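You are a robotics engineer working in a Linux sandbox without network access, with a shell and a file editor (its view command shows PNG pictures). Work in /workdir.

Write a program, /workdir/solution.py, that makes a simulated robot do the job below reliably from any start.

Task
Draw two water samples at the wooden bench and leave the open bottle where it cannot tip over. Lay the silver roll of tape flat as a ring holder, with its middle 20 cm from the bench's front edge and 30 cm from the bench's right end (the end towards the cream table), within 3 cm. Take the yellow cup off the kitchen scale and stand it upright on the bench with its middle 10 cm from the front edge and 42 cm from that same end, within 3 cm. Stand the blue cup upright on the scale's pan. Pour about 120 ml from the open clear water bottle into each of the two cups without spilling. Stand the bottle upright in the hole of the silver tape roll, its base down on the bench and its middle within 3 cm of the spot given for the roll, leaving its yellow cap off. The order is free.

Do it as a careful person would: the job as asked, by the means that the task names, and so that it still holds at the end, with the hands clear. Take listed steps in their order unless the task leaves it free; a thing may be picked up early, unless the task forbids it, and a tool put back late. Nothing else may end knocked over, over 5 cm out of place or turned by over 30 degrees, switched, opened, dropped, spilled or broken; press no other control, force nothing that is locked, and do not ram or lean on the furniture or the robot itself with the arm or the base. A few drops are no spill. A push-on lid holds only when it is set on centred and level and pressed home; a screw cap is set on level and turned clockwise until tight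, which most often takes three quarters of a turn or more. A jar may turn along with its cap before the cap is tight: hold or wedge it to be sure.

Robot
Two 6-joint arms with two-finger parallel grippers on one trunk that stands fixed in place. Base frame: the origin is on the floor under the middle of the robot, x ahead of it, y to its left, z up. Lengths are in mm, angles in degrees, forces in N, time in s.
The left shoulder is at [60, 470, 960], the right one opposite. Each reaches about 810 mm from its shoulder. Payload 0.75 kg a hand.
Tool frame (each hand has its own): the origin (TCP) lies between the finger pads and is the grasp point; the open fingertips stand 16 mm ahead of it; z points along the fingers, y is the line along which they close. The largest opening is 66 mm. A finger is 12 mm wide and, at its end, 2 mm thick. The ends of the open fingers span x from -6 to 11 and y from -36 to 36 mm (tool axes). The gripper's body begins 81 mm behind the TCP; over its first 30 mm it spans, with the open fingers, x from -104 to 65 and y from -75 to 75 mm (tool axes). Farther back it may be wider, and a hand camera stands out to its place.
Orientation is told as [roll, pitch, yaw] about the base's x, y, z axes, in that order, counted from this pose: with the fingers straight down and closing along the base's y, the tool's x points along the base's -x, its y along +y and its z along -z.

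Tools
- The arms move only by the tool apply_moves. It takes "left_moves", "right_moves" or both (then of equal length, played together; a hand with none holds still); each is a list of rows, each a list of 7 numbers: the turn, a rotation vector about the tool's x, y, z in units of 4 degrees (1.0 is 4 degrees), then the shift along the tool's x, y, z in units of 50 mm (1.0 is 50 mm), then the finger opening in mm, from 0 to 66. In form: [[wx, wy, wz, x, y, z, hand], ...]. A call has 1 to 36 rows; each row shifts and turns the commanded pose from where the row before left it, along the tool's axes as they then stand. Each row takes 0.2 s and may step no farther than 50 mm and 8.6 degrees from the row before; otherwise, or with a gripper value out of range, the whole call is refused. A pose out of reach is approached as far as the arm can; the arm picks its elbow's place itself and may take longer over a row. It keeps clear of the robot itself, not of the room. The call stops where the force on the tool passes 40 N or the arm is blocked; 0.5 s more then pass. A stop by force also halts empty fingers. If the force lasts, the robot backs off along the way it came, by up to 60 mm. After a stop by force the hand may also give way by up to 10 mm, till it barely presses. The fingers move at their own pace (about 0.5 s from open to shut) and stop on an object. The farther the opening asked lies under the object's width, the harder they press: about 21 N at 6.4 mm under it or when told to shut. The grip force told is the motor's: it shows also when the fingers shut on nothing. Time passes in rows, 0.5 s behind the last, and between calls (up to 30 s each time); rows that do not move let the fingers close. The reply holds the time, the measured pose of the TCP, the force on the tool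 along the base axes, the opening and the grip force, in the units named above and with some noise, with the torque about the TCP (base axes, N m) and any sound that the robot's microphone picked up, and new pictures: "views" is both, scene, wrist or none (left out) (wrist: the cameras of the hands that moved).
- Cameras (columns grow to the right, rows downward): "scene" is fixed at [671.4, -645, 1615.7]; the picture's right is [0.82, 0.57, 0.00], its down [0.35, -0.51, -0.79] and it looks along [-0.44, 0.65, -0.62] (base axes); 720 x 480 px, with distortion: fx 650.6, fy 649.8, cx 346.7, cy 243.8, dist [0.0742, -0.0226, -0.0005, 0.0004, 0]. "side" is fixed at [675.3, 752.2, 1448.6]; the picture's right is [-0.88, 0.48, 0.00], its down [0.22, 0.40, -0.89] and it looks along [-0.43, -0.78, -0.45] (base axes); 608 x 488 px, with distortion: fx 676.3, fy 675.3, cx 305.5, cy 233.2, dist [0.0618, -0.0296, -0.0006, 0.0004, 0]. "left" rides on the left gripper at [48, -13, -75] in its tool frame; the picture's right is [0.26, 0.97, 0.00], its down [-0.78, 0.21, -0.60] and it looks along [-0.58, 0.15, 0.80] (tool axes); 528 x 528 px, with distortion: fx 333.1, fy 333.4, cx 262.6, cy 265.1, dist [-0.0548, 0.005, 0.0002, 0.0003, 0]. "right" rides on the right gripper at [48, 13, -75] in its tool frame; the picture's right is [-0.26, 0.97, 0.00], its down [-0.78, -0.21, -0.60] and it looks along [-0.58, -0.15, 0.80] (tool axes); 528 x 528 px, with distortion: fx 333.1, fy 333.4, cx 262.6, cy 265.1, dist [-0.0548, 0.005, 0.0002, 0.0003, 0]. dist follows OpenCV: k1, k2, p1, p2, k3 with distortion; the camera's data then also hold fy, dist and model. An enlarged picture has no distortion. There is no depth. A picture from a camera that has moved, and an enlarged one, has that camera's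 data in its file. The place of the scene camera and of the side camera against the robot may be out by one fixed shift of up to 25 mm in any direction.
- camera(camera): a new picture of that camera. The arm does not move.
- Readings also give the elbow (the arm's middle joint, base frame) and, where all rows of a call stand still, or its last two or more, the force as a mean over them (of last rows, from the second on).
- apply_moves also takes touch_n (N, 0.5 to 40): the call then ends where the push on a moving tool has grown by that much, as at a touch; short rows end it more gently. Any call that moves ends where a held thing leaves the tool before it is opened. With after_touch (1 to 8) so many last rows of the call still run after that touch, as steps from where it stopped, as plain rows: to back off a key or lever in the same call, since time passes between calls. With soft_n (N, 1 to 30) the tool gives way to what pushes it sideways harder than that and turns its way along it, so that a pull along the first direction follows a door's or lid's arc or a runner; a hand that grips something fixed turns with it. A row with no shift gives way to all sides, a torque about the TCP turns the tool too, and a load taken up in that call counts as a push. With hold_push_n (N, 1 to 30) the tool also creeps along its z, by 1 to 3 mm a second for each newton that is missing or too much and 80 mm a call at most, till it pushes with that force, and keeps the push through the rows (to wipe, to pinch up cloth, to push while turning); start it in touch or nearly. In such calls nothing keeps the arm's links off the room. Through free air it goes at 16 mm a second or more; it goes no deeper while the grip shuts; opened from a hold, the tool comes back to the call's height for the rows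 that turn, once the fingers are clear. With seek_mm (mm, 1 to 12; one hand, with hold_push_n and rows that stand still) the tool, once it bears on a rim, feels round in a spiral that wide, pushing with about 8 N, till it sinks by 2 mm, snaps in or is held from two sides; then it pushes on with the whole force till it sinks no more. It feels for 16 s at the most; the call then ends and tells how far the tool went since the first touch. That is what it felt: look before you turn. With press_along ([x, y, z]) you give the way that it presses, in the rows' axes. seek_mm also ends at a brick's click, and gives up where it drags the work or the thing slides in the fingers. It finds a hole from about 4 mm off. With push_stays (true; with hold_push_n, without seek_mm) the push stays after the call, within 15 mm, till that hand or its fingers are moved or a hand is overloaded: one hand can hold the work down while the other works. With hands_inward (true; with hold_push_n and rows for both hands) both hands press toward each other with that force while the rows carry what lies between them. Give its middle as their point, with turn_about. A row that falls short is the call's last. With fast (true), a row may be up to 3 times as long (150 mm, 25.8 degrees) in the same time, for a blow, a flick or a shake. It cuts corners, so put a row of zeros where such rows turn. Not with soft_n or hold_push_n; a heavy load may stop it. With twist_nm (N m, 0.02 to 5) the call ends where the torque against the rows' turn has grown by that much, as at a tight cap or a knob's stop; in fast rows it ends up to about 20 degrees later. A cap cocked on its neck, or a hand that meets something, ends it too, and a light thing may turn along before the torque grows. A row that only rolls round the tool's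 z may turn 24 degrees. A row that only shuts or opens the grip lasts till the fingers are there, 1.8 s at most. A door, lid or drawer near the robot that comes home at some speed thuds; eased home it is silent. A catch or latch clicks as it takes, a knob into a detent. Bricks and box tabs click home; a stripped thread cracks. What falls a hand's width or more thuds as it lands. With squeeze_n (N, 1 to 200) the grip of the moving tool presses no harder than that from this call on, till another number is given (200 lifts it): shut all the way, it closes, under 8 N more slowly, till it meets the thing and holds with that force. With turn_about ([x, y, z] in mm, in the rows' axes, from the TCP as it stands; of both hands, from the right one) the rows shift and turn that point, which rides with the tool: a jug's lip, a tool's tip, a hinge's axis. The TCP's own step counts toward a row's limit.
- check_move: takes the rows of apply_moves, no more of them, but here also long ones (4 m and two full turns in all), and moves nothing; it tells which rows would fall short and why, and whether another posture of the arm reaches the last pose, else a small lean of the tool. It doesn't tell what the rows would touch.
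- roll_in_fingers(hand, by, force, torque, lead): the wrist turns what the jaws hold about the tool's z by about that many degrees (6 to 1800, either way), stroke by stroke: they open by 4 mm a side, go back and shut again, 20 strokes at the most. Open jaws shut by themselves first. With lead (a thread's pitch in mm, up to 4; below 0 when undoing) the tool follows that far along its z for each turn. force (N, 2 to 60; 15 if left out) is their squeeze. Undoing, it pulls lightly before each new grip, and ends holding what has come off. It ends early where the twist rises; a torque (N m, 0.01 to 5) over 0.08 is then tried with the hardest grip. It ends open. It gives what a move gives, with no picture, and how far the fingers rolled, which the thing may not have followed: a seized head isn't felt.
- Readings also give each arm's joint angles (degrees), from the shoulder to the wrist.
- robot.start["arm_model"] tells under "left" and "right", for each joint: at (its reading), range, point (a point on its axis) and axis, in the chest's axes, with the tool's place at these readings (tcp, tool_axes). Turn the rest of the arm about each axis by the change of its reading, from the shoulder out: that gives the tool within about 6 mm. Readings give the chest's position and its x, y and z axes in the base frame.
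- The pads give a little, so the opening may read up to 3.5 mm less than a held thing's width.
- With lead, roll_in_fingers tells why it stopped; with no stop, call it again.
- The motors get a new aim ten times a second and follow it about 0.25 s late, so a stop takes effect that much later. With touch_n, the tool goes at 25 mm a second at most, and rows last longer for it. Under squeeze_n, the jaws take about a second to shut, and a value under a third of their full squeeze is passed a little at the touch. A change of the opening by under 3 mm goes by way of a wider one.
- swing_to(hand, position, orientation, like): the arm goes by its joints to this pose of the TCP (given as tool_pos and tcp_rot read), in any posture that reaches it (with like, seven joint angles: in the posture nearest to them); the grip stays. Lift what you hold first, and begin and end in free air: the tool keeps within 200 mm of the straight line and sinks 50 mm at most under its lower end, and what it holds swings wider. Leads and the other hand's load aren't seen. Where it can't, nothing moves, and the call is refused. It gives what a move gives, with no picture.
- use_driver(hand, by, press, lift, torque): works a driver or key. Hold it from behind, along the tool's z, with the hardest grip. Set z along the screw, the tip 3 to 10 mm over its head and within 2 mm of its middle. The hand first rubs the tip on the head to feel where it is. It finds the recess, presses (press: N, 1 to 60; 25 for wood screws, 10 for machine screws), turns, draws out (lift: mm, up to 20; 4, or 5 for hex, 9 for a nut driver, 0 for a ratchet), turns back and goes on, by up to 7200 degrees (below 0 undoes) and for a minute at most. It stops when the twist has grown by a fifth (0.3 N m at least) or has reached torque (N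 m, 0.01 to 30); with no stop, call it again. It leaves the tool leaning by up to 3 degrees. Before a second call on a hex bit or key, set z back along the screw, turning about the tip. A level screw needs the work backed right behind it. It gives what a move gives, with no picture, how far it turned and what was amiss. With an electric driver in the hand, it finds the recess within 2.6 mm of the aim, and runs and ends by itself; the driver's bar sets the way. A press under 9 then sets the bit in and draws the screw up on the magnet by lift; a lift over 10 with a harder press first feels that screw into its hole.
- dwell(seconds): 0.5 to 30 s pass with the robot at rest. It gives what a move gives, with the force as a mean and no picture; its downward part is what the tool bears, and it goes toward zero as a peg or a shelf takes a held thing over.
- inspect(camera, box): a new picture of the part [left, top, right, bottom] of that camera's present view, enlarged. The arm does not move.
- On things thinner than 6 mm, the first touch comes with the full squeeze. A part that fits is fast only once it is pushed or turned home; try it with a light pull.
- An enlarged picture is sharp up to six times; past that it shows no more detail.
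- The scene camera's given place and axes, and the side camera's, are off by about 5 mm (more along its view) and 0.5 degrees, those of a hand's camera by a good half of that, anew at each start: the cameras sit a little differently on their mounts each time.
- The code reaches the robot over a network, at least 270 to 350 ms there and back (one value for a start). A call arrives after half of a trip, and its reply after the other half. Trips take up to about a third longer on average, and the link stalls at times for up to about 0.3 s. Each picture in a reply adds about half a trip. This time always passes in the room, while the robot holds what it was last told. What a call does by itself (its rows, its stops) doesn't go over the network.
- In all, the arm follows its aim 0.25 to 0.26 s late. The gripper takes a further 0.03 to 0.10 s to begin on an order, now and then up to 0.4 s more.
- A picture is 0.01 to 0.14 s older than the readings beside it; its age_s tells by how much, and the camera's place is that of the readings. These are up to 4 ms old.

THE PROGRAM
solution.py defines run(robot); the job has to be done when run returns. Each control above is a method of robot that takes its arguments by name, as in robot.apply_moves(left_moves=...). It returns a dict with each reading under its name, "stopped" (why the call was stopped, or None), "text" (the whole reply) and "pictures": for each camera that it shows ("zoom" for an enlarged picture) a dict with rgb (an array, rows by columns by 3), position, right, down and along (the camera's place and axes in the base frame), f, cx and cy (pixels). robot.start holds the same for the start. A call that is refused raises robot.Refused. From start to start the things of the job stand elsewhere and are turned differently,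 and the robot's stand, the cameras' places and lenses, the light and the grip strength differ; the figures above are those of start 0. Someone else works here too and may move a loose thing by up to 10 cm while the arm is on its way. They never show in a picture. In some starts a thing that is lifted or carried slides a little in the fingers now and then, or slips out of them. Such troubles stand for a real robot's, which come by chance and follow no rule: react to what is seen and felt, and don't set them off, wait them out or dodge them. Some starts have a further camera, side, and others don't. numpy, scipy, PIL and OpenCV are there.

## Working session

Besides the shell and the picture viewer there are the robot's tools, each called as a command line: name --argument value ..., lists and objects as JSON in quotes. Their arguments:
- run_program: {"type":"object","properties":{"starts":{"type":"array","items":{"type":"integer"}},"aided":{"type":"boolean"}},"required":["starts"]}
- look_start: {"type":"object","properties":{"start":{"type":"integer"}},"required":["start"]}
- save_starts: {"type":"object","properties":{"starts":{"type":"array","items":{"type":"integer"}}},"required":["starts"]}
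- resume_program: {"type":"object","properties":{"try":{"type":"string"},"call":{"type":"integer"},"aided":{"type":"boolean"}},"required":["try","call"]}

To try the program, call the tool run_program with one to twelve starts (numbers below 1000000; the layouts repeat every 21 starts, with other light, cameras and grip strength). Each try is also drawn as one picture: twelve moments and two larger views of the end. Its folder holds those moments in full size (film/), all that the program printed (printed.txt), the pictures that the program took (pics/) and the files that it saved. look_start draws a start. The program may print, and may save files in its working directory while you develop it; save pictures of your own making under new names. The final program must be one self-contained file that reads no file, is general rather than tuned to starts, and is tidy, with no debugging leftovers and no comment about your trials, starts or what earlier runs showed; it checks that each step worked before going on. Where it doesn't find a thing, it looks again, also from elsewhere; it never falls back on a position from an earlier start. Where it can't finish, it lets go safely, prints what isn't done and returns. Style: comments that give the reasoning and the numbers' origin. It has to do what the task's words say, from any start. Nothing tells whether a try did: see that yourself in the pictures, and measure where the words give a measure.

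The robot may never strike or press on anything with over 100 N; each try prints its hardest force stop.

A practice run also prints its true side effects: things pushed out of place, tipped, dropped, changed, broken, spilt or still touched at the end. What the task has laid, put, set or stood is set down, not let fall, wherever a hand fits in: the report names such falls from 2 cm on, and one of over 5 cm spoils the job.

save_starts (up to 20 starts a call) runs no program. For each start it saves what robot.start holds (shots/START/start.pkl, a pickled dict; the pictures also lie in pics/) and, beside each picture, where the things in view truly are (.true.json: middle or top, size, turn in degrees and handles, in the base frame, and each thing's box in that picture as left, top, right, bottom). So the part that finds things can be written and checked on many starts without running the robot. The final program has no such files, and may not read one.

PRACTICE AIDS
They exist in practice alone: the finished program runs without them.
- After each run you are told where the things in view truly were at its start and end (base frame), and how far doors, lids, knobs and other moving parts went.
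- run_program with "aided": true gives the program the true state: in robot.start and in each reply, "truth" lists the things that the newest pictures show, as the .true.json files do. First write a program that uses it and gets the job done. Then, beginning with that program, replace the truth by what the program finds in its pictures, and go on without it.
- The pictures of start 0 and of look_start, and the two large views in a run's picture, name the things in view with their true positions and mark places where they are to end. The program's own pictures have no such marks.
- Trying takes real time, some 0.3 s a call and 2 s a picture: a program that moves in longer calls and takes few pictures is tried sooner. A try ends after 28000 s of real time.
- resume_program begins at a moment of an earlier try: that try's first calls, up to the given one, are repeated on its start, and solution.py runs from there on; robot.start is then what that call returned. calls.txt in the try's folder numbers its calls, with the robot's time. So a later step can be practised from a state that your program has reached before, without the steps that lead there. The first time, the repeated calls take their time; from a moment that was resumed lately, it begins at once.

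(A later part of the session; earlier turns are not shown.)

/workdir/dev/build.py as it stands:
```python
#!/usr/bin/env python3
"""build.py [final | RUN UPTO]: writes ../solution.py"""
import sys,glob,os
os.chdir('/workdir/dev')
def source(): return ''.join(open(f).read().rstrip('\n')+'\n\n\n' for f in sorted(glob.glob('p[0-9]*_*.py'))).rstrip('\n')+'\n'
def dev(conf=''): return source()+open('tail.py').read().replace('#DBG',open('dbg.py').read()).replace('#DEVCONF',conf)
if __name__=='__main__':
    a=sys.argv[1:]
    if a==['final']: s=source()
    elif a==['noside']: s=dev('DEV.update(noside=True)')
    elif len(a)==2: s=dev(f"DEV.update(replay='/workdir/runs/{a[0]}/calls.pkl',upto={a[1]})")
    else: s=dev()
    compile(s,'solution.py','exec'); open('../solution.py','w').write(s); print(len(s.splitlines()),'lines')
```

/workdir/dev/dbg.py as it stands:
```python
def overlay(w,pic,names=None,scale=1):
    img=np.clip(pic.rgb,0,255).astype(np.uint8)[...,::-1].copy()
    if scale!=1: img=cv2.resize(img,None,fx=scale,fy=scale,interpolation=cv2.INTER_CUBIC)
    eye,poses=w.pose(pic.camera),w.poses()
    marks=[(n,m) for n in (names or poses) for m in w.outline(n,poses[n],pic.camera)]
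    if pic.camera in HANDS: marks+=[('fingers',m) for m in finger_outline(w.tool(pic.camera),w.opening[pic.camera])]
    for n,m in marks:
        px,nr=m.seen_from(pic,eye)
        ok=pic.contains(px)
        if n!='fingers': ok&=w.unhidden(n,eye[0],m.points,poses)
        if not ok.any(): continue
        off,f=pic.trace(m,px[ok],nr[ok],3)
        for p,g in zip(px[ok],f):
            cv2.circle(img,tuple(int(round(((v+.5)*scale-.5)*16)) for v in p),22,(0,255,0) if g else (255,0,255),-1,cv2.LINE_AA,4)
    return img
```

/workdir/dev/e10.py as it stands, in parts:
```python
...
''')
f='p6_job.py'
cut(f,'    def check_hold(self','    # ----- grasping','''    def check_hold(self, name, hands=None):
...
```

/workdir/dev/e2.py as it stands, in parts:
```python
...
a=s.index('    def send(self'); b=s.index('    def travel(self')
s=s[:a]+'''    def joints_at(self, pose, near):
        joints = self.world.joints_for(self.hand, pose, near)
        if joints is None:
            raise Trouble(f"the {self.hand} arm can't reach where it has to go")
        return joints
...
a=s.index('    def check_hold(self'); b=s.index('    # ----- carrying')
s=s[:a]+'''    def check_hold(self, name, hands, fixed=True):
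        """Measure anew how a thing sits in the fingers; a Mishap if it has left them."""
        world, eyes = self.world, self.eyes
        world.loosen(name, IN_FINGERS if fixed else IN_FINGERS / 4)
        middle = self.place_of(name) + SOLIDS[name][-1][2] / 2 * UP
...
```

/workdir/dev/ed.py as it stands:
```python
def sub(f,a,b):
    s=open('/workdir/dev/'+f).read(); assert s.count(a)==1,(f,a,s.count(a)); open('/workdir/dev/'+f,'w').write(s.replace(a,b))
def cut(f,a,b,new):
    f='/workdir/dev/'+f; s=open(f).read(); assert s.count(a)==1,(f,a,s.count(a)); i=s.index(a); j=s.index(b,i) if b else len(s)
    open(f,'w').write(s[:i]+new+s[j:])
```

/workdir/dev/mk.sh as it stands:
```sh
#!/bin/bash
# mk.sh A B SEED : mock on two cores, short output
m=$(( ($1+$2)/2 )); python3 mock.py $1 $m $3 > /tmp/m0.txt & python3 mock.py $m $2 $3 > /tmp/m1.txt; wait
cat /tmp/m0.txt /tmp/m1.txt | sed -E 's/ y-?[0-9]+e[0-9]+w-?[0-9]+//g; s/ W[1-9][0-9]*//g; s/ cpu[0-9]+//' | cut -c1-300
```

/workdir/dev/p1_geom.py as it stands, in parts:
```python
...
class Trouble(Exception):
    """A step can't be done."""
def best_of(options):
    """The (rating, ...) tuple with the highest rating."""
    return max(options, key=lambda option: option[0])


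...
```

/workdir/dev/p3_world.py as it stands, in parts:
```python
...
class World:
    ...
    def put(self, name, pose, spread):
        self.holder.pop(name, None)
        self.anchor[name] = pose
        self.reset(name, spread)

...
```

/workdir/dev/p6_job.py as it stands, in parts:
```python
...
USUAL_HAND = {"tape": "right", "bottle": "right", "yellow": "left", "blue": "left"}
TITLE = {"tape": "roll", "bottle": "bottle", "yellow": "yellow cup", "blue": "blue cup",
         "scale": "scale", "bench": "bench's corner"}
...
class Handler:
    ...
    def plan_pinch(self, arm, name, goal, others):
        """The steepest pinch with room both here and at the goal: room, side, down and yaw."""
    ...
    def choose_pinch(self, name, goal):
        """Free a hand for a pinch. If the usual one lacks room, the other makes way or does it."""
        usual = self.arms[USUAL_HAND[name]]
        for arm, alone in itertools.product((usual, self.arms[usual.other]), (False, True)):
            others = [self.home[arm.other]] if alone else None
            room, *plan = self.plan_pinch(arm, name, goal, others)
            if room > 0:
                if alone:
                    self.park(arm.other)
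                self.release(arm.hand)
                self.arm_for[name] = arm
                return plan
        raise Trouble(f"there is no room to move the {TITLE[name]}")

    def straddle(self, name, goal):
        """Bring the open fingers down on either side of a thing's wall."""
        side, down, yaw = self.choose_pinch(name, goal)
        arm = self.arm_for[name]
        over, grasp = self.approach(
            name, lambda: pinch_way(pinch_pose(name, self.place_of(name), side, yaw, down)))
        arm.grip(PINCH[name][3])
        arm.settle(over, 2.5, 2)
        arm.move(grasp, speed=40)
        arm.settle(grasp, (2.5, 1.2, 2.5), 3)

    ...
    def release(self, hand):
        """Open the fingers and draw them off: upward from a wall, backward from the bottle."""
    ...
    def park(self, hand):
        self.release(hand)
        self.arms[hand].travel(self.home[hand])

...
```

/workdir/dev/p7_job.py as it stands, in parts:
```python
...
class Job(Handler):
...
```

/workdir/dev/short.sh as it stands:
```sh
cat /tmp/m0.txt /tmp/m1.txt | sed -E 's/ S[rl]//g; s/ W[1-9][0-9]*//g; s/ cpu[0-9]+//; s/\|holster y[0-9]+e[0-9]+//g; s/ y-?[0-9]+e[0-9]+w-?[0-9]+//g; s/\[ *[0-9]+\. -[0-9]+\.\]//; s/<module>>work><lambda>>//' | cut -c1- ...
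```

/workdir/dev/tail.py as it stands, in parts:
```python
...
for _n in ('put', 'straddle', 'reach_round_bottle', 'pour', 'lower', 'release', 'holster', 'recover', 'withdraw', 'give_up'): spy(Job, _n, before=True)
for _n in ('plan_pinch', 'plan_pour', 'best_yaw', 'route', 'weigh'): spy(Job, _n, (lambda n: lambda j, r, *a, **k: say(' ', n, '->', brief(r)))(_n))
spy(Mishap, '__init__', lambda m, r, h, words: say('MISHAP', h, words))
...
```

```bash
cd /workdir/dev; export OMP_NUM_THREADS=1 OPENBLAS_NUM_THREADS=1; python3 - <<'E'
from ed import sub, cut
cut('p6_job.py','''        usual = self.arms[USUAL_HAND[name]]''','''    def straddle(''','''        usual, options = self.arms[USUAL_HAND[name]], []
        for arm, alone in itertools.product((usual, self.arms[usual.other]), (False, True)):
            others = [self.home[arm.other]] if alone else None
            options.append((*self.plan_pinch(arm, name, goal, others), arm, alone))
            if options[-1][0] > 8:
                break
        room, *plan, arm, alone = best_of(options)
        if room < 0:
            raise Trouble(f"there is no room to move the {TITLE[name]}")
        if alone:
            self.park(arm.other)
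        self.release(arm.hand)
        self.arm_for[name] = arm
        return plan

''')
E
cat > odd.sh <<'E'
# only the mock lines with something unusual
sh short.sh ${1:-330} | sed -E 's/ w-[0-9]+//g' | grep -E "TROUBLE|Error|\{'|\) \(|W0|bottle |(yellow|blue) \([-0-9]+\) r|tape \([-0-9]+\) l"
E
for seed in 1 2 3 4; do echo "== seed $seed"; ./mk.sh 0 21 $seed > /dev/null; sh odd.sh; done
```

```text
== seed 1
2  bottle[266. 351.] |bottle |tape (15) r1,88,32 |pour |yellow (14) l1,42,-49 |blue (15) l1,58,-64 |pour |withdraw {} 280s 117c
6  bottle[264. 364.] |bottle |tape (15) r-1,88,38 |pour w13 |yellow (15) l-1,50,-42 |blue (15) l1,58,-58 |pour w13 |withdraw {} 280s 118c
14  bottle[251. 372.] |bottle |tape (15) r-1,88,42 |pour w14 |yellow (15) l1,58,-46 |blue (15) l1,66,-63 |pour w14 |withdraw {} 275s 117c
15  bottle[177. 364.] |bottle |tape (14) r1,88,44 |pour |yellow (14) l1,66,-39 |blue (15) l1,66,-52 |pour |withdraw {} 284s 117c
16  bottle[197. 333.] |bottle |tape (14) r1,88,48 |pour |yellow (14) l1,66,-39 |blue (15) l1,66,-52 |pour |withdraw {} 280s 117c
== seed 2
14  blue[ 51. 458.] |tape (15) r-1,88,42 |pour |blue (-1000) (-1000) (-10) (15) r1,88,61 |yellow (15) l1,58,-46 |blue (-1000) (-1000) (-44) (15) r1,42,47 |pour |withdraw {} 319s 129c
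16  bottle[176. 376.] |bottle |tape (14) r1,88,48 |pour |yellow (14) l1,66,-39 |blue (15) l1,66,-52 |pour |withdraw {} 280s 117c
17  bottle[228. 354.] |bottle |tape (15) r1,88,39 |pour |yellow (15) l-1,50,-42 |blue (15) l1,58,-58 |pour |withdraw {} 277s 116c
== seed 3
2  bottle[211. 367.] |bottle |tape (15) r1,88,32 |pour |yellow (14) l1,42,-49 |blue (15) l1,58,-64 |pour |withdraw {} 280s 116c
19  bottle[201. 364.] |bottle |tape (15) r1,88,48 |pour |yellow (15) l1,66,-42 |blue (15) l1,75,-59 |pour |withdraw {} 286s 120c
== seed 4
5  blue[ 74. 447.] |tape (14) r-1,88,43 |pour |blue (-19) (14) l1,42,-57 |yellow (14) l1,66,-39 |blue (14) l-1,42,-79 |pour |withdraw {} 306s 130c
8  bottle[213. 361.] |bottle |tape (15) r1,88,53 |pour |yellow (15) l1,66,-42 |blue (15) l1,75,-58 |pour |withdraw {} 279s 117c
9  bottle[240. 352.] |bottle |tape (15) r1,88,44 |pour |yellow (15) l1,58,-46 |blue (15) l1,66,-62 |pour |withdraw {} 282s 117c
10  bottle[202. 343.] |bottle |tape (14) r1,88,45 |pour |yellow (14) l1,66,-39 |blue (15) l1,66,-54 |pour |withdraw {} 278s 116c
20  bottle[222. 351.] |bottle |tape (14) r1,88,43 |pour |yellow (14) l1,66,-39 |blue (15) l1,66,-53 |pour |withdraw {} 277s 116c
```

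```bash
cd /workdir/dev; export OMP_NUM_THREADS=1 OPENBLAS_NUM_THREADS=1; python3 - <<'E'
s=open('build.py').read()
if "'force'" not in s:
    s=s.replace("    elif len(a)==2:","    elif a[:1]==['force']: s=dev('DEV.update(noside=True)' if a[2:] else '')+open(a[1]).read()\n    elif len(a)==2:")
    open('build.py','w').write(s)
s=open('tail.py').read()
s=s.replace("for _n in ('plan_pinch', 'plan_pour'","for _n in ('plan_pinch', 'choose_pinch', 'plan_pour'")
open('tail.py','w').write(s)
E
cat > force_a.py <<'E'

USUAL_HAND.update(yellow='right')
_bring = Job.bring
def bring(self, name, spot):
    if not hasattr(self, 'aside'):
        self.put('bottle', ('bench', (270, 440)))
        self.aside = True
        return
    return _bring(self, name, spot)
Job.bring = bring
E
tail -12 tail.py; python3 build.py force force_a.py
```

```text
_run = run
def run(robot, out='.'):
    global REC
    REC = Rec(robot, DEV['replay'], DEV['upto'], out)
    t0 = time.process_time()
    try: _run(REC)
    except EndOfLog: pass
    except Exception:
        say(traceback.format_exc()); print(traceback.format_exc()[-600:])
    w = JOB.world
    say('END cpu', round(time.process_time() - t0), *(f'{n}{p[0]}' for n, p in w.poses().items()))
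    for h in HANDS: say(h, 'mount', w.block(h), 'off', w.block((h, 'offsets')), 'give', w.block((h, 'give')), 'base', w.block((h, 'base')))
2191 lines
```

run_program --starts '[443,444,447,449]' --aided true

```text
start 443: the program ran to its end; ended at 713 s after 339 calls; force stops 0; side effects: none; picture: runs/026_start443/film.png
truly, at the start (base frame, mm): duct tape middle [371.0, -276.0, 924.0], turned -105.0 degrees; side bench top top [573.0, 200.0, 900.0], turned -90.0 degrees; plastic cup middle [448.0, 20.0, 968.0], turned -90.0 degrees; plastic cup middle [290.0, -10.0, 950.0], turned -90.0 degrees; kitchen scale pan top [468.0, 20.0, 918.0], turned -90.0 degrees; full water bottle middle [515.0, -131.0, 1006.0], turned 85.0 degrees; force gauge power button middle [313.0, 341.0, 942.0], slid to -0.0 (shut 0.0, open 2.0); force gauge anvil middle [406.0, 323.0, 961.0], slid to -0.0 (shut 0.0, open 12.0); force gauge zero button middle [317.0, 291.0, 942.0], slid to -0.0 (shut 0.0, open 2.0); force gauge middle [370.0, 320.0, 924.0], turned -86.0 degrees; microfibre cloth middle [391.0, 649.0, 903.0]; bolt middle [540.0, 260.0, 909.0], turned -80.0 degrees; left side bench drawer middle [446.0, 529.0, 778.0], slid to 0.0 (shut 0.0, open 415.0); sponge middle [620.0, 359.0, 916.0]; rechargeable cell middle [371.0, 145.0, 905.0], turned -86.0 degrees; rechargeable cell middle [416.0, 145.0, 905.0], turned -97.0 degrees
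truly, at the end (base frame, mm): duct tape middle [449.0, -248.0, 924.0], turned -106.0 degrees; side bench top top [573.0, 200.0, 900.0], turned -90.0 degrees; plastic cup middle [347.0, -128.0, 950.0], turned -53.0 degrees; plastic cup middle [471.0, 19.0, 968.0], turned -70.0 degrees; kitchen scale pan top [468.0, 20.0, 918.0], turned -90.0 degrees; full water bottle middle [449.0, -250.0, 1006.0], turned 94.0 degrees; force gauge power button middle [313.0, 341.0, 942.0], slid to -0.0 (shut 0.0, open 2.0); force gauge anvil middle [406.0, 323.0, 961.0], slid to -0.0 (shut 0.0, open 12.0); force gauge zero button middle [317.0, 291.0, 942.0], slid to -0.0 (shut 0.0, open 2.0); force gauge middle [370.0, 320.0, 924.0], turned -86.0 degrees; microfibre cloth middle [391.0, 649.0, 903.0]; bolt middle [540.0, 260.0, 909.0], turned -80.0 degrees; left side bench drawer middle [446.0, 529.0, 778.0], slid to 0.0 (shut 0.0, open 415.0); rechargeable cell middle [371.0, 145.0, 905.0], turned -86.0 degrees; sponge middle [620.0, 359.0, 916.0]; rechargeable cell middle [416.0, 145.0, 905.0], turned -97.0 degrees
truly, parts that move: force gauge power button slides from 0 (shut) to 2 (open) mm: -0 at the start, -0 to -0 on the way, -0 at the end; force gauge anvil slides from 0 (shut) to 12 (open) mm: -0 at the start, -0 to -0 on the way, -0 at the end; force gauge zero button slides from 0 (shut) to 2 (open) mm: -0 at the start, -0 to -0 on the way, -0 at the end; left side bench drawer slides from 0 (shut) to 415 (open) mm: 0 at the start, 0 to 0 on the way, 0 at the end; kitchen scale tare button slides from 0 (shut) to 2 (open) mm: -0 at the start, -0 to -0 on the way, -0 at the end; right side bench drawer slides from 0 (shut) to 415 (open) mm: 0 at the start, 0 to 0 on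 the way, 0 at the end; cell charger front contact spring slides from 0 (shut) to 5 (open) mm: -0 at the start, -0 to -0 on the way, -0 at the end; cell charger back contact spring slides from 0 (shut) to 5 (open) mm: -0 at the start, -0 to -0 on the way, -0 at the end
The yellow cup holds 118 ml.
The blue cup holds 117 ml.
The job is done.

start 444: the program ran to its end; ended at 528 s after 241 calls; force stops 0; side effects: full bottle is still touched; picture: runs/026_start444/film.png
truly, at the start (base frame, mm): duct tape middle [323.0, -190.0, 924.0], turned -28.0 degrees; side bench top top [573.0, 250.0, 900.0], turned -90.0 degrees; plastic cup middle [448.0, 70.0, 968.0], turned -90.0 degrees; plastic cup middle [290.0, 40.0, 950.0], turned -90.0 degrees; kitchen scale pan top [468.0, 70.0, 918.0], turned -90.0 degrees; full water bottle middle [493.0, -69.0, 1006.0], turned -71.0 degrees; force gauge power button middle [313.0, 391.0, 942.0], slid to -0.0 (shut 0.0, open 2.0); force gauge anvil middle [406.0, 373.0, 961.0], slid to -0.0 (shut 0.0, open 12.0); force gauge zero button middle [317.0, 341.0, 942.0], slid to -0.0 (shut 0.0, open 2.0); force gauge middle [370.0, 370.0, 924.0], turned -86.0 degrees; microfibre cloth middle [391.0, 699.0, 903.0]; bolt middle [540.0, 310.0, 909.0], turned -80.0 degrees; rechargeable cell middle [371.0, 195.0, 905.0], turned -86.0 degrees; rechargeable cell middle [416.0, 195.0, 905.0], turned -97.0 degrees; lid middle [300.0, 150.0, 906.0], turned -90.0 degrees; sponge middle [620.0, 409.0, 916.0]
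truly, at the end (base frame, mm): duct tape middle [426.0, -344.0, 924.0], turned -37.0 degrees; side bench top top [573.0, 250.0, 900.0], turned -90.0 degrees; plastic cup middle [448.0, 70.0, 968.0], turned -90.0 degrees; plastic cup middle [290.0, 40.0, 950.0], turned -90.0 degrees; kitchen scale pan top [468.0, 70.0, 918.0], turned -90.0 degrees; full water bottle middle [317.0, -279.0, 1007.0], turned -70.0 degrees; force gauge power button middle [313.0, 391.0, 942.0], slid to -0.0 (shut 0.0, open 2.0); force gauge anvil middle [406.0, 373.0, 961.0], slid to -0.0 (shut 0.0, open 12.0); force gauge zero button middle [317.0, 341.0, 942.0], slid to -0.0 (shut 0.0, open 2.0); force gauge middle [370.0, 370.0, 924.0], turned -86.0 degrees; kitchen scale tare button middle [364.0, 15.0, 919.0], slid to -0.0 (shut 0.0, open 2.0); right side bench drawer middle [446.0, -79.0, 778.0], slid to 0.0 (shut 0.0, open 415.0); microfibre cloth middle [391.0, 699.0, 903.0]; bolt middle [540.0, 310.0, 909.0], turned -80.0 degrees; rechargeable cell middle [371.0, 195.0, 905.0], turned -86.0 degrees; kitchen scale middle [450.0, 70.0, 909.0], turned -90.0 degrees
truly, parts that move: force gauge power button slides from 0 (shut) to 2 (open) mm: -0 at the start, -0 to -0 on the way, -0 at the end; force gauge anvil slides from 0 (shut) to 12 (open) mm: -0 at the start, -0 to -0 on the way, -0 at the end; force gauge zero button slides from 0 (shut) to 2 (open) mm: -0 at the start, -0 to -0 on the way, -0 at the end; kitchen scale tare button slides from 0 (shut) to 2 (open) mm: -0 at the start, -0 to -0 on the way, -0 at the end; spray bottle trigger turns from 0 (shut) to 20 (open) degrees: -0 at the start, -0 to -0 on the way, -0 at the end; right side bench drawer slides from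 0 (shut) to 415 (open) mm: 0 at the start, 0 to 0 on the way, 0 at the end; cell charger front contact spring slides from 0 (shut) to 5 (open) mm: -0 at the start, -0 to -0 on the way, -0 at the end; cell charger back contact spring slides from 0 (shut) to 5 (open) mm: -0 at the start, -0 to -0 on the way, -0 at the end
Going back a step: the bottle has slipped.
Going back a step: the right arm fell short.
The yellow cup holds 117 ml.
Stopped: the right arm can't reach where it has to go.
Stopped: the bottle has slipped.
Stopped: the right arm can't reach where it has to go.
The right hand still holds the bottle.
Not done: lay the roll at its spot; stand the yellow cup at its spot; stand the blue cup on the scale; fill the blue cup; stand the bottle in the roll; take the hands clear.

start 447: the program ran to its end; ended at 691 s after 327 calls; force stops 0; side effects: none; picture: runs/026_start447/film.png
truly, at the start (base frame, mm): duct tape middle [372.0, -224.0, 924.0], turned -10.0 degrees; side bench top top [623.0, 250.0, 900.0], turned -90.0 degrees; plastic cup middle [498.0, 70.0, 968.0], turned -90.0 degrees; plastic cup middle [331.0, 29.0, 950.0], turned 101.0 degrees; kitchen scale pan top [518.0, 70.0, 918.0], turned -90.0 degrees; full water bottle middle [543.0, -77.0, 1006.0], turned 119.0 degrees; force gauge power button middle [363.0, 391.0, 942.0], slid to -0.0 (shut 0.0, open 2.0); force gauge zero button middle [367.0, 341.0, 942.0], slid to -0.0 (shut 0.0, open 2.0); force gauge anvil middle [456.0, 373.0, 961.0], slid to -0.0 (shut 0.0, open 12.0); force gauge middle [420.0, 370.0, 924.0], turned -86.0 degrees; microfibre cloth middle [441.0, 699.0, 903.0]; rechargeable cell middle [421.0, 195.0, 905.0], turned -86.0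 degrees; rechargeable cell middle [466.0, 195.0, 905.0], turned -97.0 degrees; lid middle [350.0, 150.0, 906.0], turned -90.0 degrees; bolt middle [590.0, 310.0, 909.0], turned -80.0 degrees; sponge middle [670.0, 409.0, 916.0]
truly, at the end (base frame, mm): duct tape middle [500.0, -199.0, 924.0], turned -13.0 degrees; side bench top top [623.0, 250.0, 900.0], turned -90.0 degrees; plastic cup middle [400.0, -78.0, 950.0], turned -100.0 degrees; plastic cup middle [519.0, 68.0, 968.0], turned 134.0 degrees; kitchen scale pan top [518.0, 70.0, 918.0], turned -90.0 degrees; full water bottle middle [499.0, -200.0, 1006.0], turned 148.0 degrees; force gauge power button middle [363.0, 391.0, 942.0], slid to -0.0 (shut 0.0, open 2.0); force gauge zero button middle [367.0, 341.0, 942.0], slid to -0.0 (shut 0.0, open 2.0); force gauge anvil middle [456.0, 373.0, 961.0], slid to -0.0 (shut 0.0, open 12.0); force gauge middle [420.0, 370.0, 924.0], turned -86.0 degrees; microfibre cloth middle [441.0, 699.0, 903.0]; rechargeable cell middle [421.0, 195.0, 905.0], turned -86.0 degrees; lid middle [350.0, 150.0, 906.0], turned -90.0 degrees; rechargeable cell middle [466.0, 195.0, 905.0], turned -97.0 degrees; bolt middle [590.0, 310.0, 909.0], turned -80.0 degrees; nut middle [590.0, 245.0, 904.0], turned -30.0 degrees
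truly, parts that move: force gauge power button slides from 0 (shut) to 2 (open) mm: -0 at the start, -0 to -0 on the way, -0 at the end; force gauge zero button slides from 0 (shut) to 2 (open) mm: -0 at the start, -0 to -0 on the way, -0 at the end; force gauge anvil slides from 0 (shut) to 12 (open) mm: -0 at the start, -0 to -0 on the way, -0 at the end; kitchen scale tare button slides from 0 (shut) to 2 (open) mm: -0 at the start, -0 to -0 on the way, -0 at the end; cell charger front contact spring slides from 0 (shut) to 5 (open) mm: -0 at the start, -0 to -0 on the way, -0 at the end; cell charger back contact spring slides from 0 (shut) to 5 (open) mm: -0 at the start, -0 to -0 on the way, -0 at the end; spray bottle trigger turns from 0 (shut) to 20 (open) degrees: -0 at the start, -0 to -0 on the way, -0 at the end
The yellow cup holds 122 ml.
The blue cup holds 120 ml.
The job is done.

start 449: the program ran to its end; ended at 676 s after 321 calls; force stops 0; side effects: none; picture: runs/026_start449/film.png
truly, at the start (base frame, mm): duct tape middle [304.0, -152.0, 924.0], turned -99.0 degrees; plastic cup middle [448.0, 120.0, 968.0], turned -90.0 degrees; plastic cup middle [284.0, 110.0, 950.0], turned 97.0 degrees; kitchen scale pan top [468.0, 120.0, 918.0], turned -90.0 degrees; full water bottle middle [510.0, -24.0, 1006.0], turned 44.0 degrees; force gauge power button middle [313.0, 441.0, 942.0], slid to -0.0 (shut 0.0, open 2.0); force gauge anvil middle [406.0, 423.0, 961.0], slid to -0.0 (shut 0.0, open 12.0); force gauge zero button middle [317.0, 391.0, 942.0], slid to -0.0 (shut 0.0, open 2.0); force gauge middle [370.0, 420.0, 924.0], turned -86.0 degrees; rechargeable cell middle [371.0, 245.0, 905.0], turned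 -86.0 degrees; rechargeable cell middle [416.0, 245.0, 905.0], turned -97.0 degrees; bolt middle [540.0, 360.0, 909.0], turned -80.0 degrees; lid middle [300.0, 200.0, 906.0], turned -90.0 degrees; microfibre cloth middle [391.0, 749.0, 903.0]; nut middle [540.0, 295.0, 904.0], turned -30.0 degrees; bolt middle [585.0, 340.0, 909.0], turned 20.0 degrees
truly, at the end (base frame, mm): duct tape middle [452.0, -148.0, 924.0], turned -109.0 degrees; plastic cup middle [351.0, -30.0, 950.0], turned -78.0 degrees; plastic cup middle [469.0, 118.0, 968.0], turned 115.0 degrees; kitchen scale pan top [468.0, 120.0, 918.0], turned -90.0 degrees; full water bottle middle [452.0, -147.0, 1006.0], turned 55.0 degrees; force gauge anvil middle [406.0, 423.0, 961.0], slid to -0.0 (shut 0.0, open 12.0); force gauge zero button middle [317.0, 391.0, 942.0], slid to -0.0 (shut 0.0, open 2.0); force gauge middle [370.0, 420.0, 924.0], turned -86.0 degrees; rechargeable cell middle [371.0, 245.0, 905.0], turned -86.0 degrees; rechargeable cell middle [416.0, 245.0, 905.0], turned -97.0 degrees; lid middle [300.0, 200.0, 906.0], turned -90.0 degrees; nut middle [540.0, 295.0, 904.0], turned -30.0 degrees; sponge middle [620.0, 459.0, 916.0]; nut middle [585.0, 275.0, 904.0], turned 70.0 degrees
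truly, parts that move: force gauge power button slides from 0 (shut) to 2 (open) mm: -0 at the start, -0 to -0 on the way, -0 at the end; force gauge anvil slides from 0 (shut) to 12 (open) mm: -0 at the start, -0 to -0 on the way, -0 at the end; force gauge zero button slides from 0 (shut) to 2 (open) mm: -0 at the start, -0 to -0 on the way, -0 at the end; kitchen scale tare button slides from 0 (shut) to 2 (open) mm: -0 at the start, -0 to -0 on the way, -0 at the end; spray bottle trigger turns from 0 (shut) to 20 (open) degrees: -0 at the start, -0 to -0 on the way, -0 at the end; right side bench drawer slides from 0 (shut) to 415 (open) mm: 0 at the start, 0 to 0 on the way, 0 at the end; cell charger back contact spring slides from 0 (shut) to 5 (open) mm: -0 at the start, -0 to -0 on the way, -0 at the end; cell charger front contact spring slides from 0 (shut) to 5 (open) mm: -0 at the start, -0 to -0 on the way, -0 at the end
The yellow cup holds 115 ml.
The blue cup holds 115 ml.
The job is done.
```

```bash
cd /workdir/dev; grep -vE "^ *[0-9]+ +[0-9]+s +(check|search|seat)" ../runs/026_start444/log.txt | sed -n '/>> pour/,$p' | sed -E 's/fit \[[a-z,]+\] seen /fit /; s/yellow/ye/g; s/bottle/bo/g; s/,scale,bench//' | cut -c1-170 | head -130
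```

```text
 83   206s >> pour ye
 83   206s >> reach_round_bo
 83   206s >> release right
 84   216s   move right [ 352. -308. 1161.]y9d89 err[-0.   2.  -0.1] 0.4deg q[ 30  -3  74  -2 107  -3] F10
 87   227s   swing right [ 427. -124. 1206.]y34d4 err[-0.1 -0.1  0.3] 0.3deg q[ 50  -9 108  72 -17 -69] F15
 88   230s   move right [ 427. -124. 1027.]y34d4 err[-0.4  2.9 -0.2] 0.4deg q[ 51   7 128  23 -44 -14] F8
 91   230s   fit tape,ye,blue  
 91   230s   fit bo bo=[518.5 -63.5 900. ] 
 92   237s   move right [ 458. -103. 1014.]y34d4 err[-0.1 -0.4 -0.7] 0.4deg q[ 48  14 120  20 -42 -12] F14
 95   237s   fit tape,ye,blue  
 95   237s   fit bo bo=[518.3 -63.6 900. ] 
 96   244s   move right [ 487.  -85. 1002.]y34d4 err[ 0.1  0.3 -0.1] 0.4deg q[ 48  21 113  19 -42 -12] F15
 99   244s   fit tape,ye,blue  
 99   244s   fit bo bo=[518.3 -63.5 900. ] 
100   251s   move right [ 498.  -77. 1002.]y34d4 err[-0.2 -0.5  0.3] 0.3deg q[ 47  22 110  18 -40 -11] F15
101   252s   move right [ 498.  -77. 1002.]y34d4 err[ 0.3 -1.7  0.6] 0.4deg q[ 47  22 110  19 -40 -12] F12
102   254s   move right [ 498.  -77. 1002.]y34d4 err[ 0.5 -0.2  1.2] 0.3deg q[ 47  22 109  20 -40 -12] F9
103   257s   move right [ 518.  -64. 1002.]y34d4 err[-0.8  0.4 -0.1] 0.2deg q[ 46  26 104  19 -37 -13] F16
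104   259s   grip right 0 -> 59.0
104   259s   plan_pour -> 30.16
105   264s   move left [ 376.  108. 1105.]y-50d85 err[ 0.1  0.8 -2.6] 0.9deg q[ 49  25  46  -2 105  -4] F25
108   264s   fit tape,blue,bo  bo@[102.4  -2.    9.5] foot[522.9 -64.3 900.4] lean1.2
108   264s   fit ye ye=[448.9  68.3 918. ] 
109   264s   fit scale scale=[451.2  68.1 900. ] 
109   264s   weigh -> 45
110   272s   move right [ 517.  -66. 1018.]y34d4 err[-11.6  -0.6  -0.2] 1.5deg q[ 46  23 102  20 -36 -14] F11
111   274s   move right [ 517.  -66. 1018.]y34d4 err[-11.4  -0.6  -0.1] 1.4deg q[ 46  23 102  20 -36 -14] F7
112   276s   move right [ 517.  -66. 1018.]y34d4 err[-11.   -1.7  -0. ] 1.5deg q[ 46  23 102  20 -36 -14] F11
115   276s   fit tape,ye,blue,bo  bo@[126.7  -1.   19.6] foot[526.7 -60.5 900.3] lean0.3
115   276s MISHAP right the bo has slipped
115   276s >> recover right
115   276s >> release right
116   282s MISHAP right the right arm fell short
116   282s >> recover right
116   282s >> release right
117   284s   grip right 66.0 -> 65.7
118   287s   move right [ 487.  -86. 1030.]y33d3 err[19.   1.8 -0.8] 1.4deg q[ 48  20 113  20 -45 -11] F16
119   290s   move right [ 437. -119. 1055.]y33d3 err[20.   1.8 -1.2] 1.3deg q[ 50   9 125  23 -46 -14] F15
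122   290s   fit tape,ye,blue  
122   290s   fit bo bo=[526.2 -60.5 900. ] 
122   290s >> pour ye
122   290s >> reach_round_bo
122   290s >> release right
123   296s   move right [ 434. -121. 1027.]y33d4 err[-11.    4.6  -0.5] 4.0deg q[ 50   9 126  21 -47 -13] F7
126   296s   fit tape,ye,blue  
126   296s   fit bo bo=[526.2 -60.6 900. ] 
127   304s   move right [ 466. -100. 1014.]y33d4 err[24.  -4.6  0.9] 1.6deg q[ 48  18 119  20 -46 -10] F13
130   304s   fit tape,ye,blue  
130   304s   fit bo bo=[526.2 -60.6 900. ] 
131   310s   move right [ 494.  -81. 1002.]y33d4 err[ 3.7 -3.1  1.1] 1.9deg q[ 47  23 111  19 -44 -11] F15
134   310s   fit tape,ye,blue  
134   310s   fit bo bo=[526.2 -60.3 900. ] 
135   317s   move right [ 494.  -81. 1002.]y33d4 err[ 3.9 -2.4  1.9] 1.9deg q[ 47  23 111  19 -44 -11] F5
136   318s   move right [ 494.  -81. 1002.]y33d4 err[ 2.3 -4.2  1.9] 2.2deg q[ 47  23 111  20 -44 -12] F10
137   320s   move right [ 494.  -81. 1002.]y33d4 err[ 2.6 -3.2  0.5] 2.3deg q[ 47  23 111  19 -45 -12] F13
138   322s   move right [ 494.  -81. 1002.]y33d4 err[ 3.4 -0.6 -0.1] 1.9deg q[ 47  23 111  19 -44 -11] F10
139   324s   move right [ 494.  -81. 1002.]y33d4 err[ 0.3 -4.7  1.8] 2.4deg q[ 47  23 111  19 -44 -12] F11
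140   326s   move right [ 494.  -81. 1002.]y33d4 err[-2.9 -2.4  2. ] 2.9deg q[ 47  23 111  19 -45 -12] F8
141   328s   move right [ 506.  -74. 1002.]y33d4 err[ 3.  -2.4  2.1] 2.1deg q[ 46  25 108  18 -43 -12] F15
142   330s   move right [ 506.  -74. 1002.]y33d4 err[-1.3 -1.7  1.7] 2.5deg q[ 47  25 107  19 -43 -12] F11
143   332s   move right [ 506.  -74. 1002.]y33d4 err[ 2.8 -1.9 -0.3] 1.9deg q[ 47  25 108  19 -43 -12] F12
144   333s   move right [ 506.  -74. 1002.]y33d4 err[ 0.5 -3.3  0.6] 2.2deg q[ 46  24 108  18 -43 -12] F9
145   335s   move right [ 506.  -74. 1002.]y33d4 err[-1.7 -2.6  1.1] 2.6deg q[ 47  24 108  19 -43 -12] F10
146   338s   move right [ 526.  -60. 1002.]y33d4 err[ 1.4 -1.8  1.4] 2.0deg q[ 46  28 101  19 -40 -12] F15
147   340s   move right [ 526.  -60. 1002.]y33d4 err[-1.6 -2.2  1.9] 2.6deg q[ 46  28 101  19 -40 -13] F11
148   342s   move right [ 526.  -60. 1002.]y33d4 err[-0.8 -2.3  0.6] 2.2deg q[ 46  28 102  19 -40 -12] F17
149   344s   grip right 0 -> 58.7
149   344s   plan_pour -> 14.14
150   347s   move left [ 376.  108. 1105.]y-50d85 err[-1.3 -0.2 -2.8] 0.8deg q[ 49  25  46  -1 104  -4] F26
153   347s   fit tape,blue,bo  bo@[102.7   0.1   2.5] foot[526.8 -63.3 900.4] lean0.3
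153   347s   fit ye ye=[448.8  68.1 918. ] 
154   355s   move right [ 525.  -65. 1017.]y32d3 err[ 0.7 -2.8 -1.4] 2.1deg q[ 46  26 102  20 -41 -13] F13
155   356s   move right [ 525.  -65. 1017.]y32d3 err[-4.8 -3.8  0.3] 2.9deg q[ 46  26 101  20 -41 -13] F16
156   358s   move right [ 525.  -65. 1017.]y32d3 err[-6.  -4.2  0.7] 3.1deg q[ 46  26 101  21 -41 -13] F15
159   358s   fit tape,ye,blue,bo  bo@[96.2  0.9 11.4] foot[533.8 -61.2 922.8] lean3.0
159   358s   route -> [[ 526.  -69. 1036.]y31d0,[ 503.  -62. 1036.]y23d2,[ 479.  -56. 1036.]y14d4,[ 479.  -56. 1036.]y14d4]
160   367s   move right [ 479.  -56. 1036.]y14d4 err[-2.9 -2.4  0.6] 3.6deg q[ 59  25  98  61 -54 -43] F17
164   367s   fit tape,ye,blue,bo  bo@[98.  -0.1 10.7] foot[485.4 -52.9 938.4] lean2.8
165   375s   move right [ 482.  -53. 1036.]y14d4 err[-0.9 -0.6 -1.5] 2.7deg q[ 59  25  96  62 -52 -44] F14
166   377s   move right [ 482.  -53. 1036.]y14d4 err[-2.7 -1.4  0.4] 3.3deg q[ 59  25  96  62 -52 -43] F15
167   379s   move right [ 482.  -53. 1036.]y14d4 err[-4.9  0.9 -0.9] 3.2deg q[ 59  25  96  62 -52 -43] F13
168   384s   move right [ 482.  -53. 1036.]y14d4 err[-2.7 -7.5  0.6] 4.9deg q[  59   25   96   62  -52 -104] F13
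172   384s   fit tape,ye,blue,bo  bo@[98.   0.3 10.3] foot[ 510.  -133.7  988.5] lean56.6
173   393s   move right [ 482.  -53. 1036.]y14d4 err[-0.5 -0.2  0.2] 3.1deg q[  59   26   96   62  -52 -106] F14
174   395s   move right [ 482.  -53. 1036.]y14d4 err[-3.5 -3.9 -0.3] 3.7deg q[  59   25   96   62  -52 -106] F18
175   397s   move right [ 482.  -53. 1036.]y14d4 err[-3.5 -5.1  0.3] 3.9deg q[  59   25   96   61  -52 -105] F19
176   399s   move right [ 482.  -53. 1036.]y14d4 err[-3.6 -5.6  0.2] 4.2deg q[  59   25   96   61  -52 -105] F18
177   403s   roll -17.33 q [  58.8   24.9   96.4   61.7  -51.7 -122.8] [ 482.4  -53.7 1043.5]
179   403s   fit bo,ye  bo@[97.9  0.4 10.6] foot[ 513.9 -144.2 1021.1] lean75.6
180   403s   fit scale scale=[451.6  68.6 900. ] 
180   403s   weigh -> 45
181   408s   roll -3.0 q [  58.8   24.8   96.4   61.7  -51.7 -125.9] [ 482.4  -54.  1047.6]
183   408s   fit bo,ye  bo@[97.8  0.5 10.7] foot[ 514.4 -145.4 1027.8] lean78.6
184   408s   fit scale scale=[451.6  68.6 900. ] 
184   408s   weigh -> 62
185   414s   roll -3.0 q [  58.8   24.6   96.4   61.8  -51.8 -129. ] [ 482.2  -54.5 1049. ]
187   414s   fit bo,ye  bo@[97.8  0.5 10.7] foot[ 514.5 -146.6 1034.2] lean81.6
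188   414s   fit scale scale=[451.6  68.7 900. ] 
188   414s   weigh -> 104
189   418s   roll -1.52 q [  58.9   24.5   96.4   61.7  -51.7 -130.7] [ 481.9  -54.2 1050.5]
191   418s   fit bo,ye  bo@[97.8  0.6 10.7] foot[ 514.4 -146.8 1038.2] lean83.2
192   418s   fit scale scale=[451.6  68.7 900. ] 
192   418s   weigh -> 139
193   423s   roll -0.27 q [  58.8   24.4   96.4   61.7  -51.7 -130.9] [ 482.   -54.8 1051.6]
195   423s   fit bo,ye  bo@[97.8  0.6 10.7] foot[ 514.6 -146.8 1039.5] lean83.3
196   423s   fit scale scale=[451.7  68.7 900. ] 
196   423s   weigh -> 157
197   427s   roll -0.0 q [  58.8   24.3   96.3   61.7  -51.7 -131.1] [ 481.9  -54.8 1053.2]
199   427s   fit bo,ye  bo@[97.8  0.6 10.8] foot[ 514.5 -147.  1040.9] lean83.4
200   427s   fit scale scale=[451.7  68.8 900. ] 
200   427s   weigh -> 159
201   432s   roll -0.2 q [  58.9   24.2   96.3   61.7  -51.8 -131.1] [ 481.7  -54.7 1054.7]
203   432s   fit bo,ye  bo@[97.8  0.6 10.8] foot[ 514.4 -146.9 1042. ] lean83.3
204   432s   fit scale scale=[451.7  68.8 900. ] 
204   432s   weigh -> 162
205   441s   roll 83.28 q [ 58.9  24.1  96.2  61.8 -51.9 -48.3] [ 481.9  -54.4 1054.5]
206   441s   fit scale scale=[451.7  68.8 900. ] 
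206   441s   weigh -> 162
206   441s >> holster
206   441s   best_yaw -> 34.77
207   446s   move left [ 411.   79. 1088.]y-80d40 err[-1.8  1.6 -3.4] 0.8deg q[ 37   9  86  40  52 -63] F6
207   446s   route -> [[ 482.  -54. 1059.]y14d1,[ 463. -128. 1059.]y24d2,[ 445. -202. 1059.]y35d4,[ 445. -202. 1059.]y35d4]
208   451s   move right [ 445. -202. 1059.]y35d4 err[14.1  1.3 -2.6] 1.9deg q[ 36  -1 135   0 -44   2] F19
212   451s   fit ye,blue,bo MISSED ['tape']  bo@[104.   -0.1  12.8] foot[ 447.7 -198.4  939.1] lean2.9
212   451s   fit tape tape=[ 434.2 -285.3  900. ] 
213   466s   move right [ 431. -287. 1065.]y35d5 err[ 9.3 -0.8 -1.1] 2.7deg q[ 19 -12 144 -24 -44  19] F17
214   467s   move right [ 431. -287. 1065.]y35d5 err[11.4  0.3 -5. ] 2.4deg q[ 19 -12 145 -24 -44  19] F13
215   469s   move right [ 431. -287. 1065.]y35d5 err[ 5.3 -0.2 -3.1] 2.7deg q[ 19 -13 144 -25 -43  19] F16
215   469s >> put bo [bench,[60,160]]
215   469s   best_yaw -> 27.89
```

View /workdir/runs/026_start444/film.png

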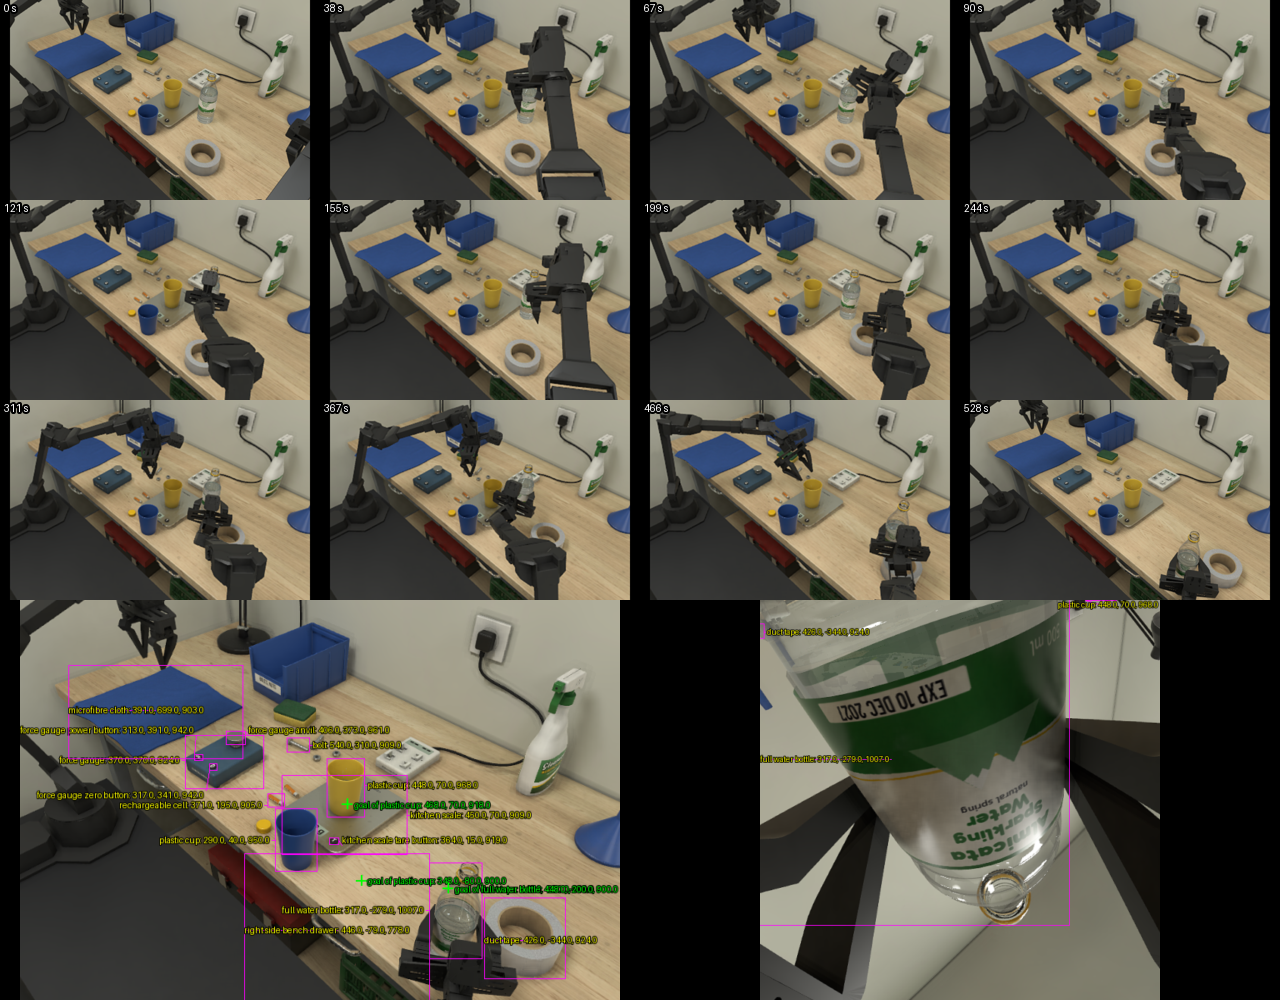

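```bash
cd /workdir/dev; export OMP_NUM_THREADS=1; cat > calls.py <<'E'
"""calls.py RUN N...: arguments and replies of logged calls"""
import sys,pickle,numpy as np
np.set_printoptions(precision=1,suppress=True,linewidth=200)
def load(p):
    o=[]
    with open(p,'rb') as f:
        while True:
            try:o.append(pickle.load(f))
            except EOFError:return o
if __name__=='__main__':
    L=load(f'/workdir/runs/{sys.argv[1]}/calls.pkl')
    for n in map(int,sys.argv[2:]):
        name,kw,r=L[n]; h=next((k[:-6] for k in kw if k.endswith('_moves')),'right'); rows=np.array(kw.get(h+'_moves',np.zeros((1,7))))
        print(n,name,len(rows),'rows, shift',rows[:,3:6].sum(0)*50,'turn',rows[:,:3].sum(0)*4,'open',rows[-1,6],'| stopped',r.get('stopped'),'t',r.get('time_s'),r.get(h+'_tool_pos'),r.get(h+'_tcp_rot'),'F',r.get(h+'_ft_force'),r.get(h+'_opening'),r.get(h+'_finger_force'))
        print('   ',[l[:260] for l in r['text'].splitlines() if not l.startswith(('left_','right_','chest','time_s','truth'))][:4])
E
python3 calls.py 026_start444 103 104 110 111 112 116 117 118 119 123; grep -E "truth|bottle" ../runs/026_start444/log.txt | sed -n '/>> put bottle .bench,.60/,$p' | cut -c1-170 | head -20
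```

```text
103 apply_moves 9 rows, shift [-2.1 -0.2 24.6] turn [-0.3 -0.1 -0.6] open 66.0 | stopped None t 256.6 [511.8, -55.6, 1004.3] [30.0, -86.3, 4.9] F [-11.0, -11.4, 1.7] 66.0 0.0
    ["right joints allow a turn about the tool's z of: [180.0, -160.0]"]
104 apply_moves 5 rows, shift [0. 0. 0.] turn [0. 0. 0.] open 0.0 | stopped None t 258.6 [512.5, -55.5, 1004.6] [29.4, -86.5, 5.3] F [-6.3, -8.4, 3.8] 59.0 33.2
    ["right joints allow a turn about the tool's z of: [180.0, -160.0]"]
110 apply_moves 8 rows, shift [-52.7   0.3  -2.9] turn [ 0.2 -3.8  0.5] open 0.0 | stopped None t 272.2 [513.5, -55.7, 1032.1] [51.1, -87.5, -16.6] F [-1.6, -2.1, -10.5] 59.2 32.6
    ["right joints allow a turn about the tool's z of: [190.0, -160.0]"]
111 apply_moves 5 rows, shift [37.1 -0.5  0.6] turn [-0.1  4.  -0.8] open 0.0 | stopped None t 274.1 [513.6, -55.6, 1031.9] [49.0, -87.5, -14.3] F [0.5, -0.7, 6.5] 59.2 32.7
    ["right joints allow a turn about the tool's z of: [190.0, -160.0]"]
112 apply_moves 5 rows, shift [11.1  0.5  0.1] turn [-0.2  1.3 -0.2] open 0.0 | stopped None t 275.9 [514.3, -56.5, 1031.5] [51.8, -87.3, -17.4] F [0.8, -1.5, 10.6] 59.2 32.3
    ["right joints allow a turn about the tool's z of: [190.0, -160.0]"]
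116 apply_moves 5 rows, shift [0. 0. 0.] turn [0. 0. 0.] open 66.0 | stopped None t 282.4 [514.3, -56.5, 1031.7] [52.3, -87.2, -17.9] F [-1.7, -1.6, -1.8] 65.7 0.0
    ["right hand out of reach, approached as far as the arm can: row 1 (row 1: the arm can't take that pose from this posture; short by 0.0 mm and 4.0 degrees)", "right joints allow a turn about the tool's z of: [190.0, -160.0]"]
117 apply_moves 5 rows, shift [0. 0. 0.] turn [0. 0. 0.] open 66.0 | stopped None t 284.3 [514.3, -56.4, 1031.8] [52.4, -87.2, -18.0] F [-1.7, -1.6, -0.6] 65.7 0.1
    ["right joints allow a turn about the tool's z of: [190.0, -160.0]"]
118 apply_moves 7 rows, shift [-19.8   0.6 -43.1] turn [-0.  -2.2  1.1] open 66.0 | stopped None t 286.6 [478.6, -77.2, 1012.8] [81.5, -87.4, -47.2] F [11.4, 10.3, -5.6] 65.7 0.0
    ["right joints allow a turn about the tool's z of: [180.0, -160.0]"]
119 apply_moves 11 rows, shift [-19.7   1.4 -59.9] turn [-0.1  0.7 -0.5] open 66.0 | stopped None t 289.6 [428.5, -111.0, 1037.0] [80.4, -87.4, -46.2] F [9.1, 9.3, -6.8] 65.7 0.0
    ["right joints allow a turn about the tool's z of: [190.0, -160.0]"]
123 apply_moves 4 rows, shift [8.5 1.  0.6] turn [-0.7 -0.3 -1.3] open 66.0 | stopped None t 296.4 [425.0, -109.9, 1039.5] [119.2, -88.4, -84.0] F [2.3, 4.8, 5.1] 65.7 0.0
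    ["right joints allow a turn about the tool's z of: [180.0, -160.0]"]
215   469s >> put bottle [bench,[60,160]]
219   476s   seat bottle 54 55 51 35 32 56 56 56 55 of 57 
219   476s   fit [right,scene,side] seen blue,bottle MISSED ['tape']  bottle@[104.1  -0.7  10.9] foot[ 311.9 -333.3  904.3] lean3.2
222   489s >> lower bottle [ 308.3 -339.1  900. ]
228   497s   seat bottle 50 44 33 31 18 48 33 24 50 of 59 
228   497s   fit [right,scene,side] seen tape,bottle  bottle@[106.1  -0.7  -3.8] foot[ 310.6 -345.1  909.8] lean4.3
228   497s >> put bottle [bench,[60,220]]
234   508s   seat bottle 49 42 32 31 29 50 50 49 25 of 60 
234   508s   fit [right,scene,side] seen tape,bottle  bottle@[106.3  -0.4  -4.1] foot[ 323.6 -346.   909. ] lean0.6
238   516s   seat bottle 46 41 29 27 27 44 45 47 38 of 59 
238   516s   fit [right,scene,side] seen tape,yellow,blue,bottle,scale  bottle@[105.5  -0.9  -7.9] foot[ 315.8 -278.8  902.5] lean0.8
238   516s MISHAP right the bottle has slipped
238   516s >> lower bottle [ 315.8 -278.8  900. ]
241   527s   fit [scene,side] seen tape,yellow,blue,bottle,scale,bench  
241   527s END cpu 149 tape[ 425.6 -344.6  900. ] yellow[449.4  69.1 918. ] blue[291.5  39.7 900. ] bottle[ 316.6 -280.3  900. ] scale[451.9  68.9 900. ] bench[ 247.9 -49
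```

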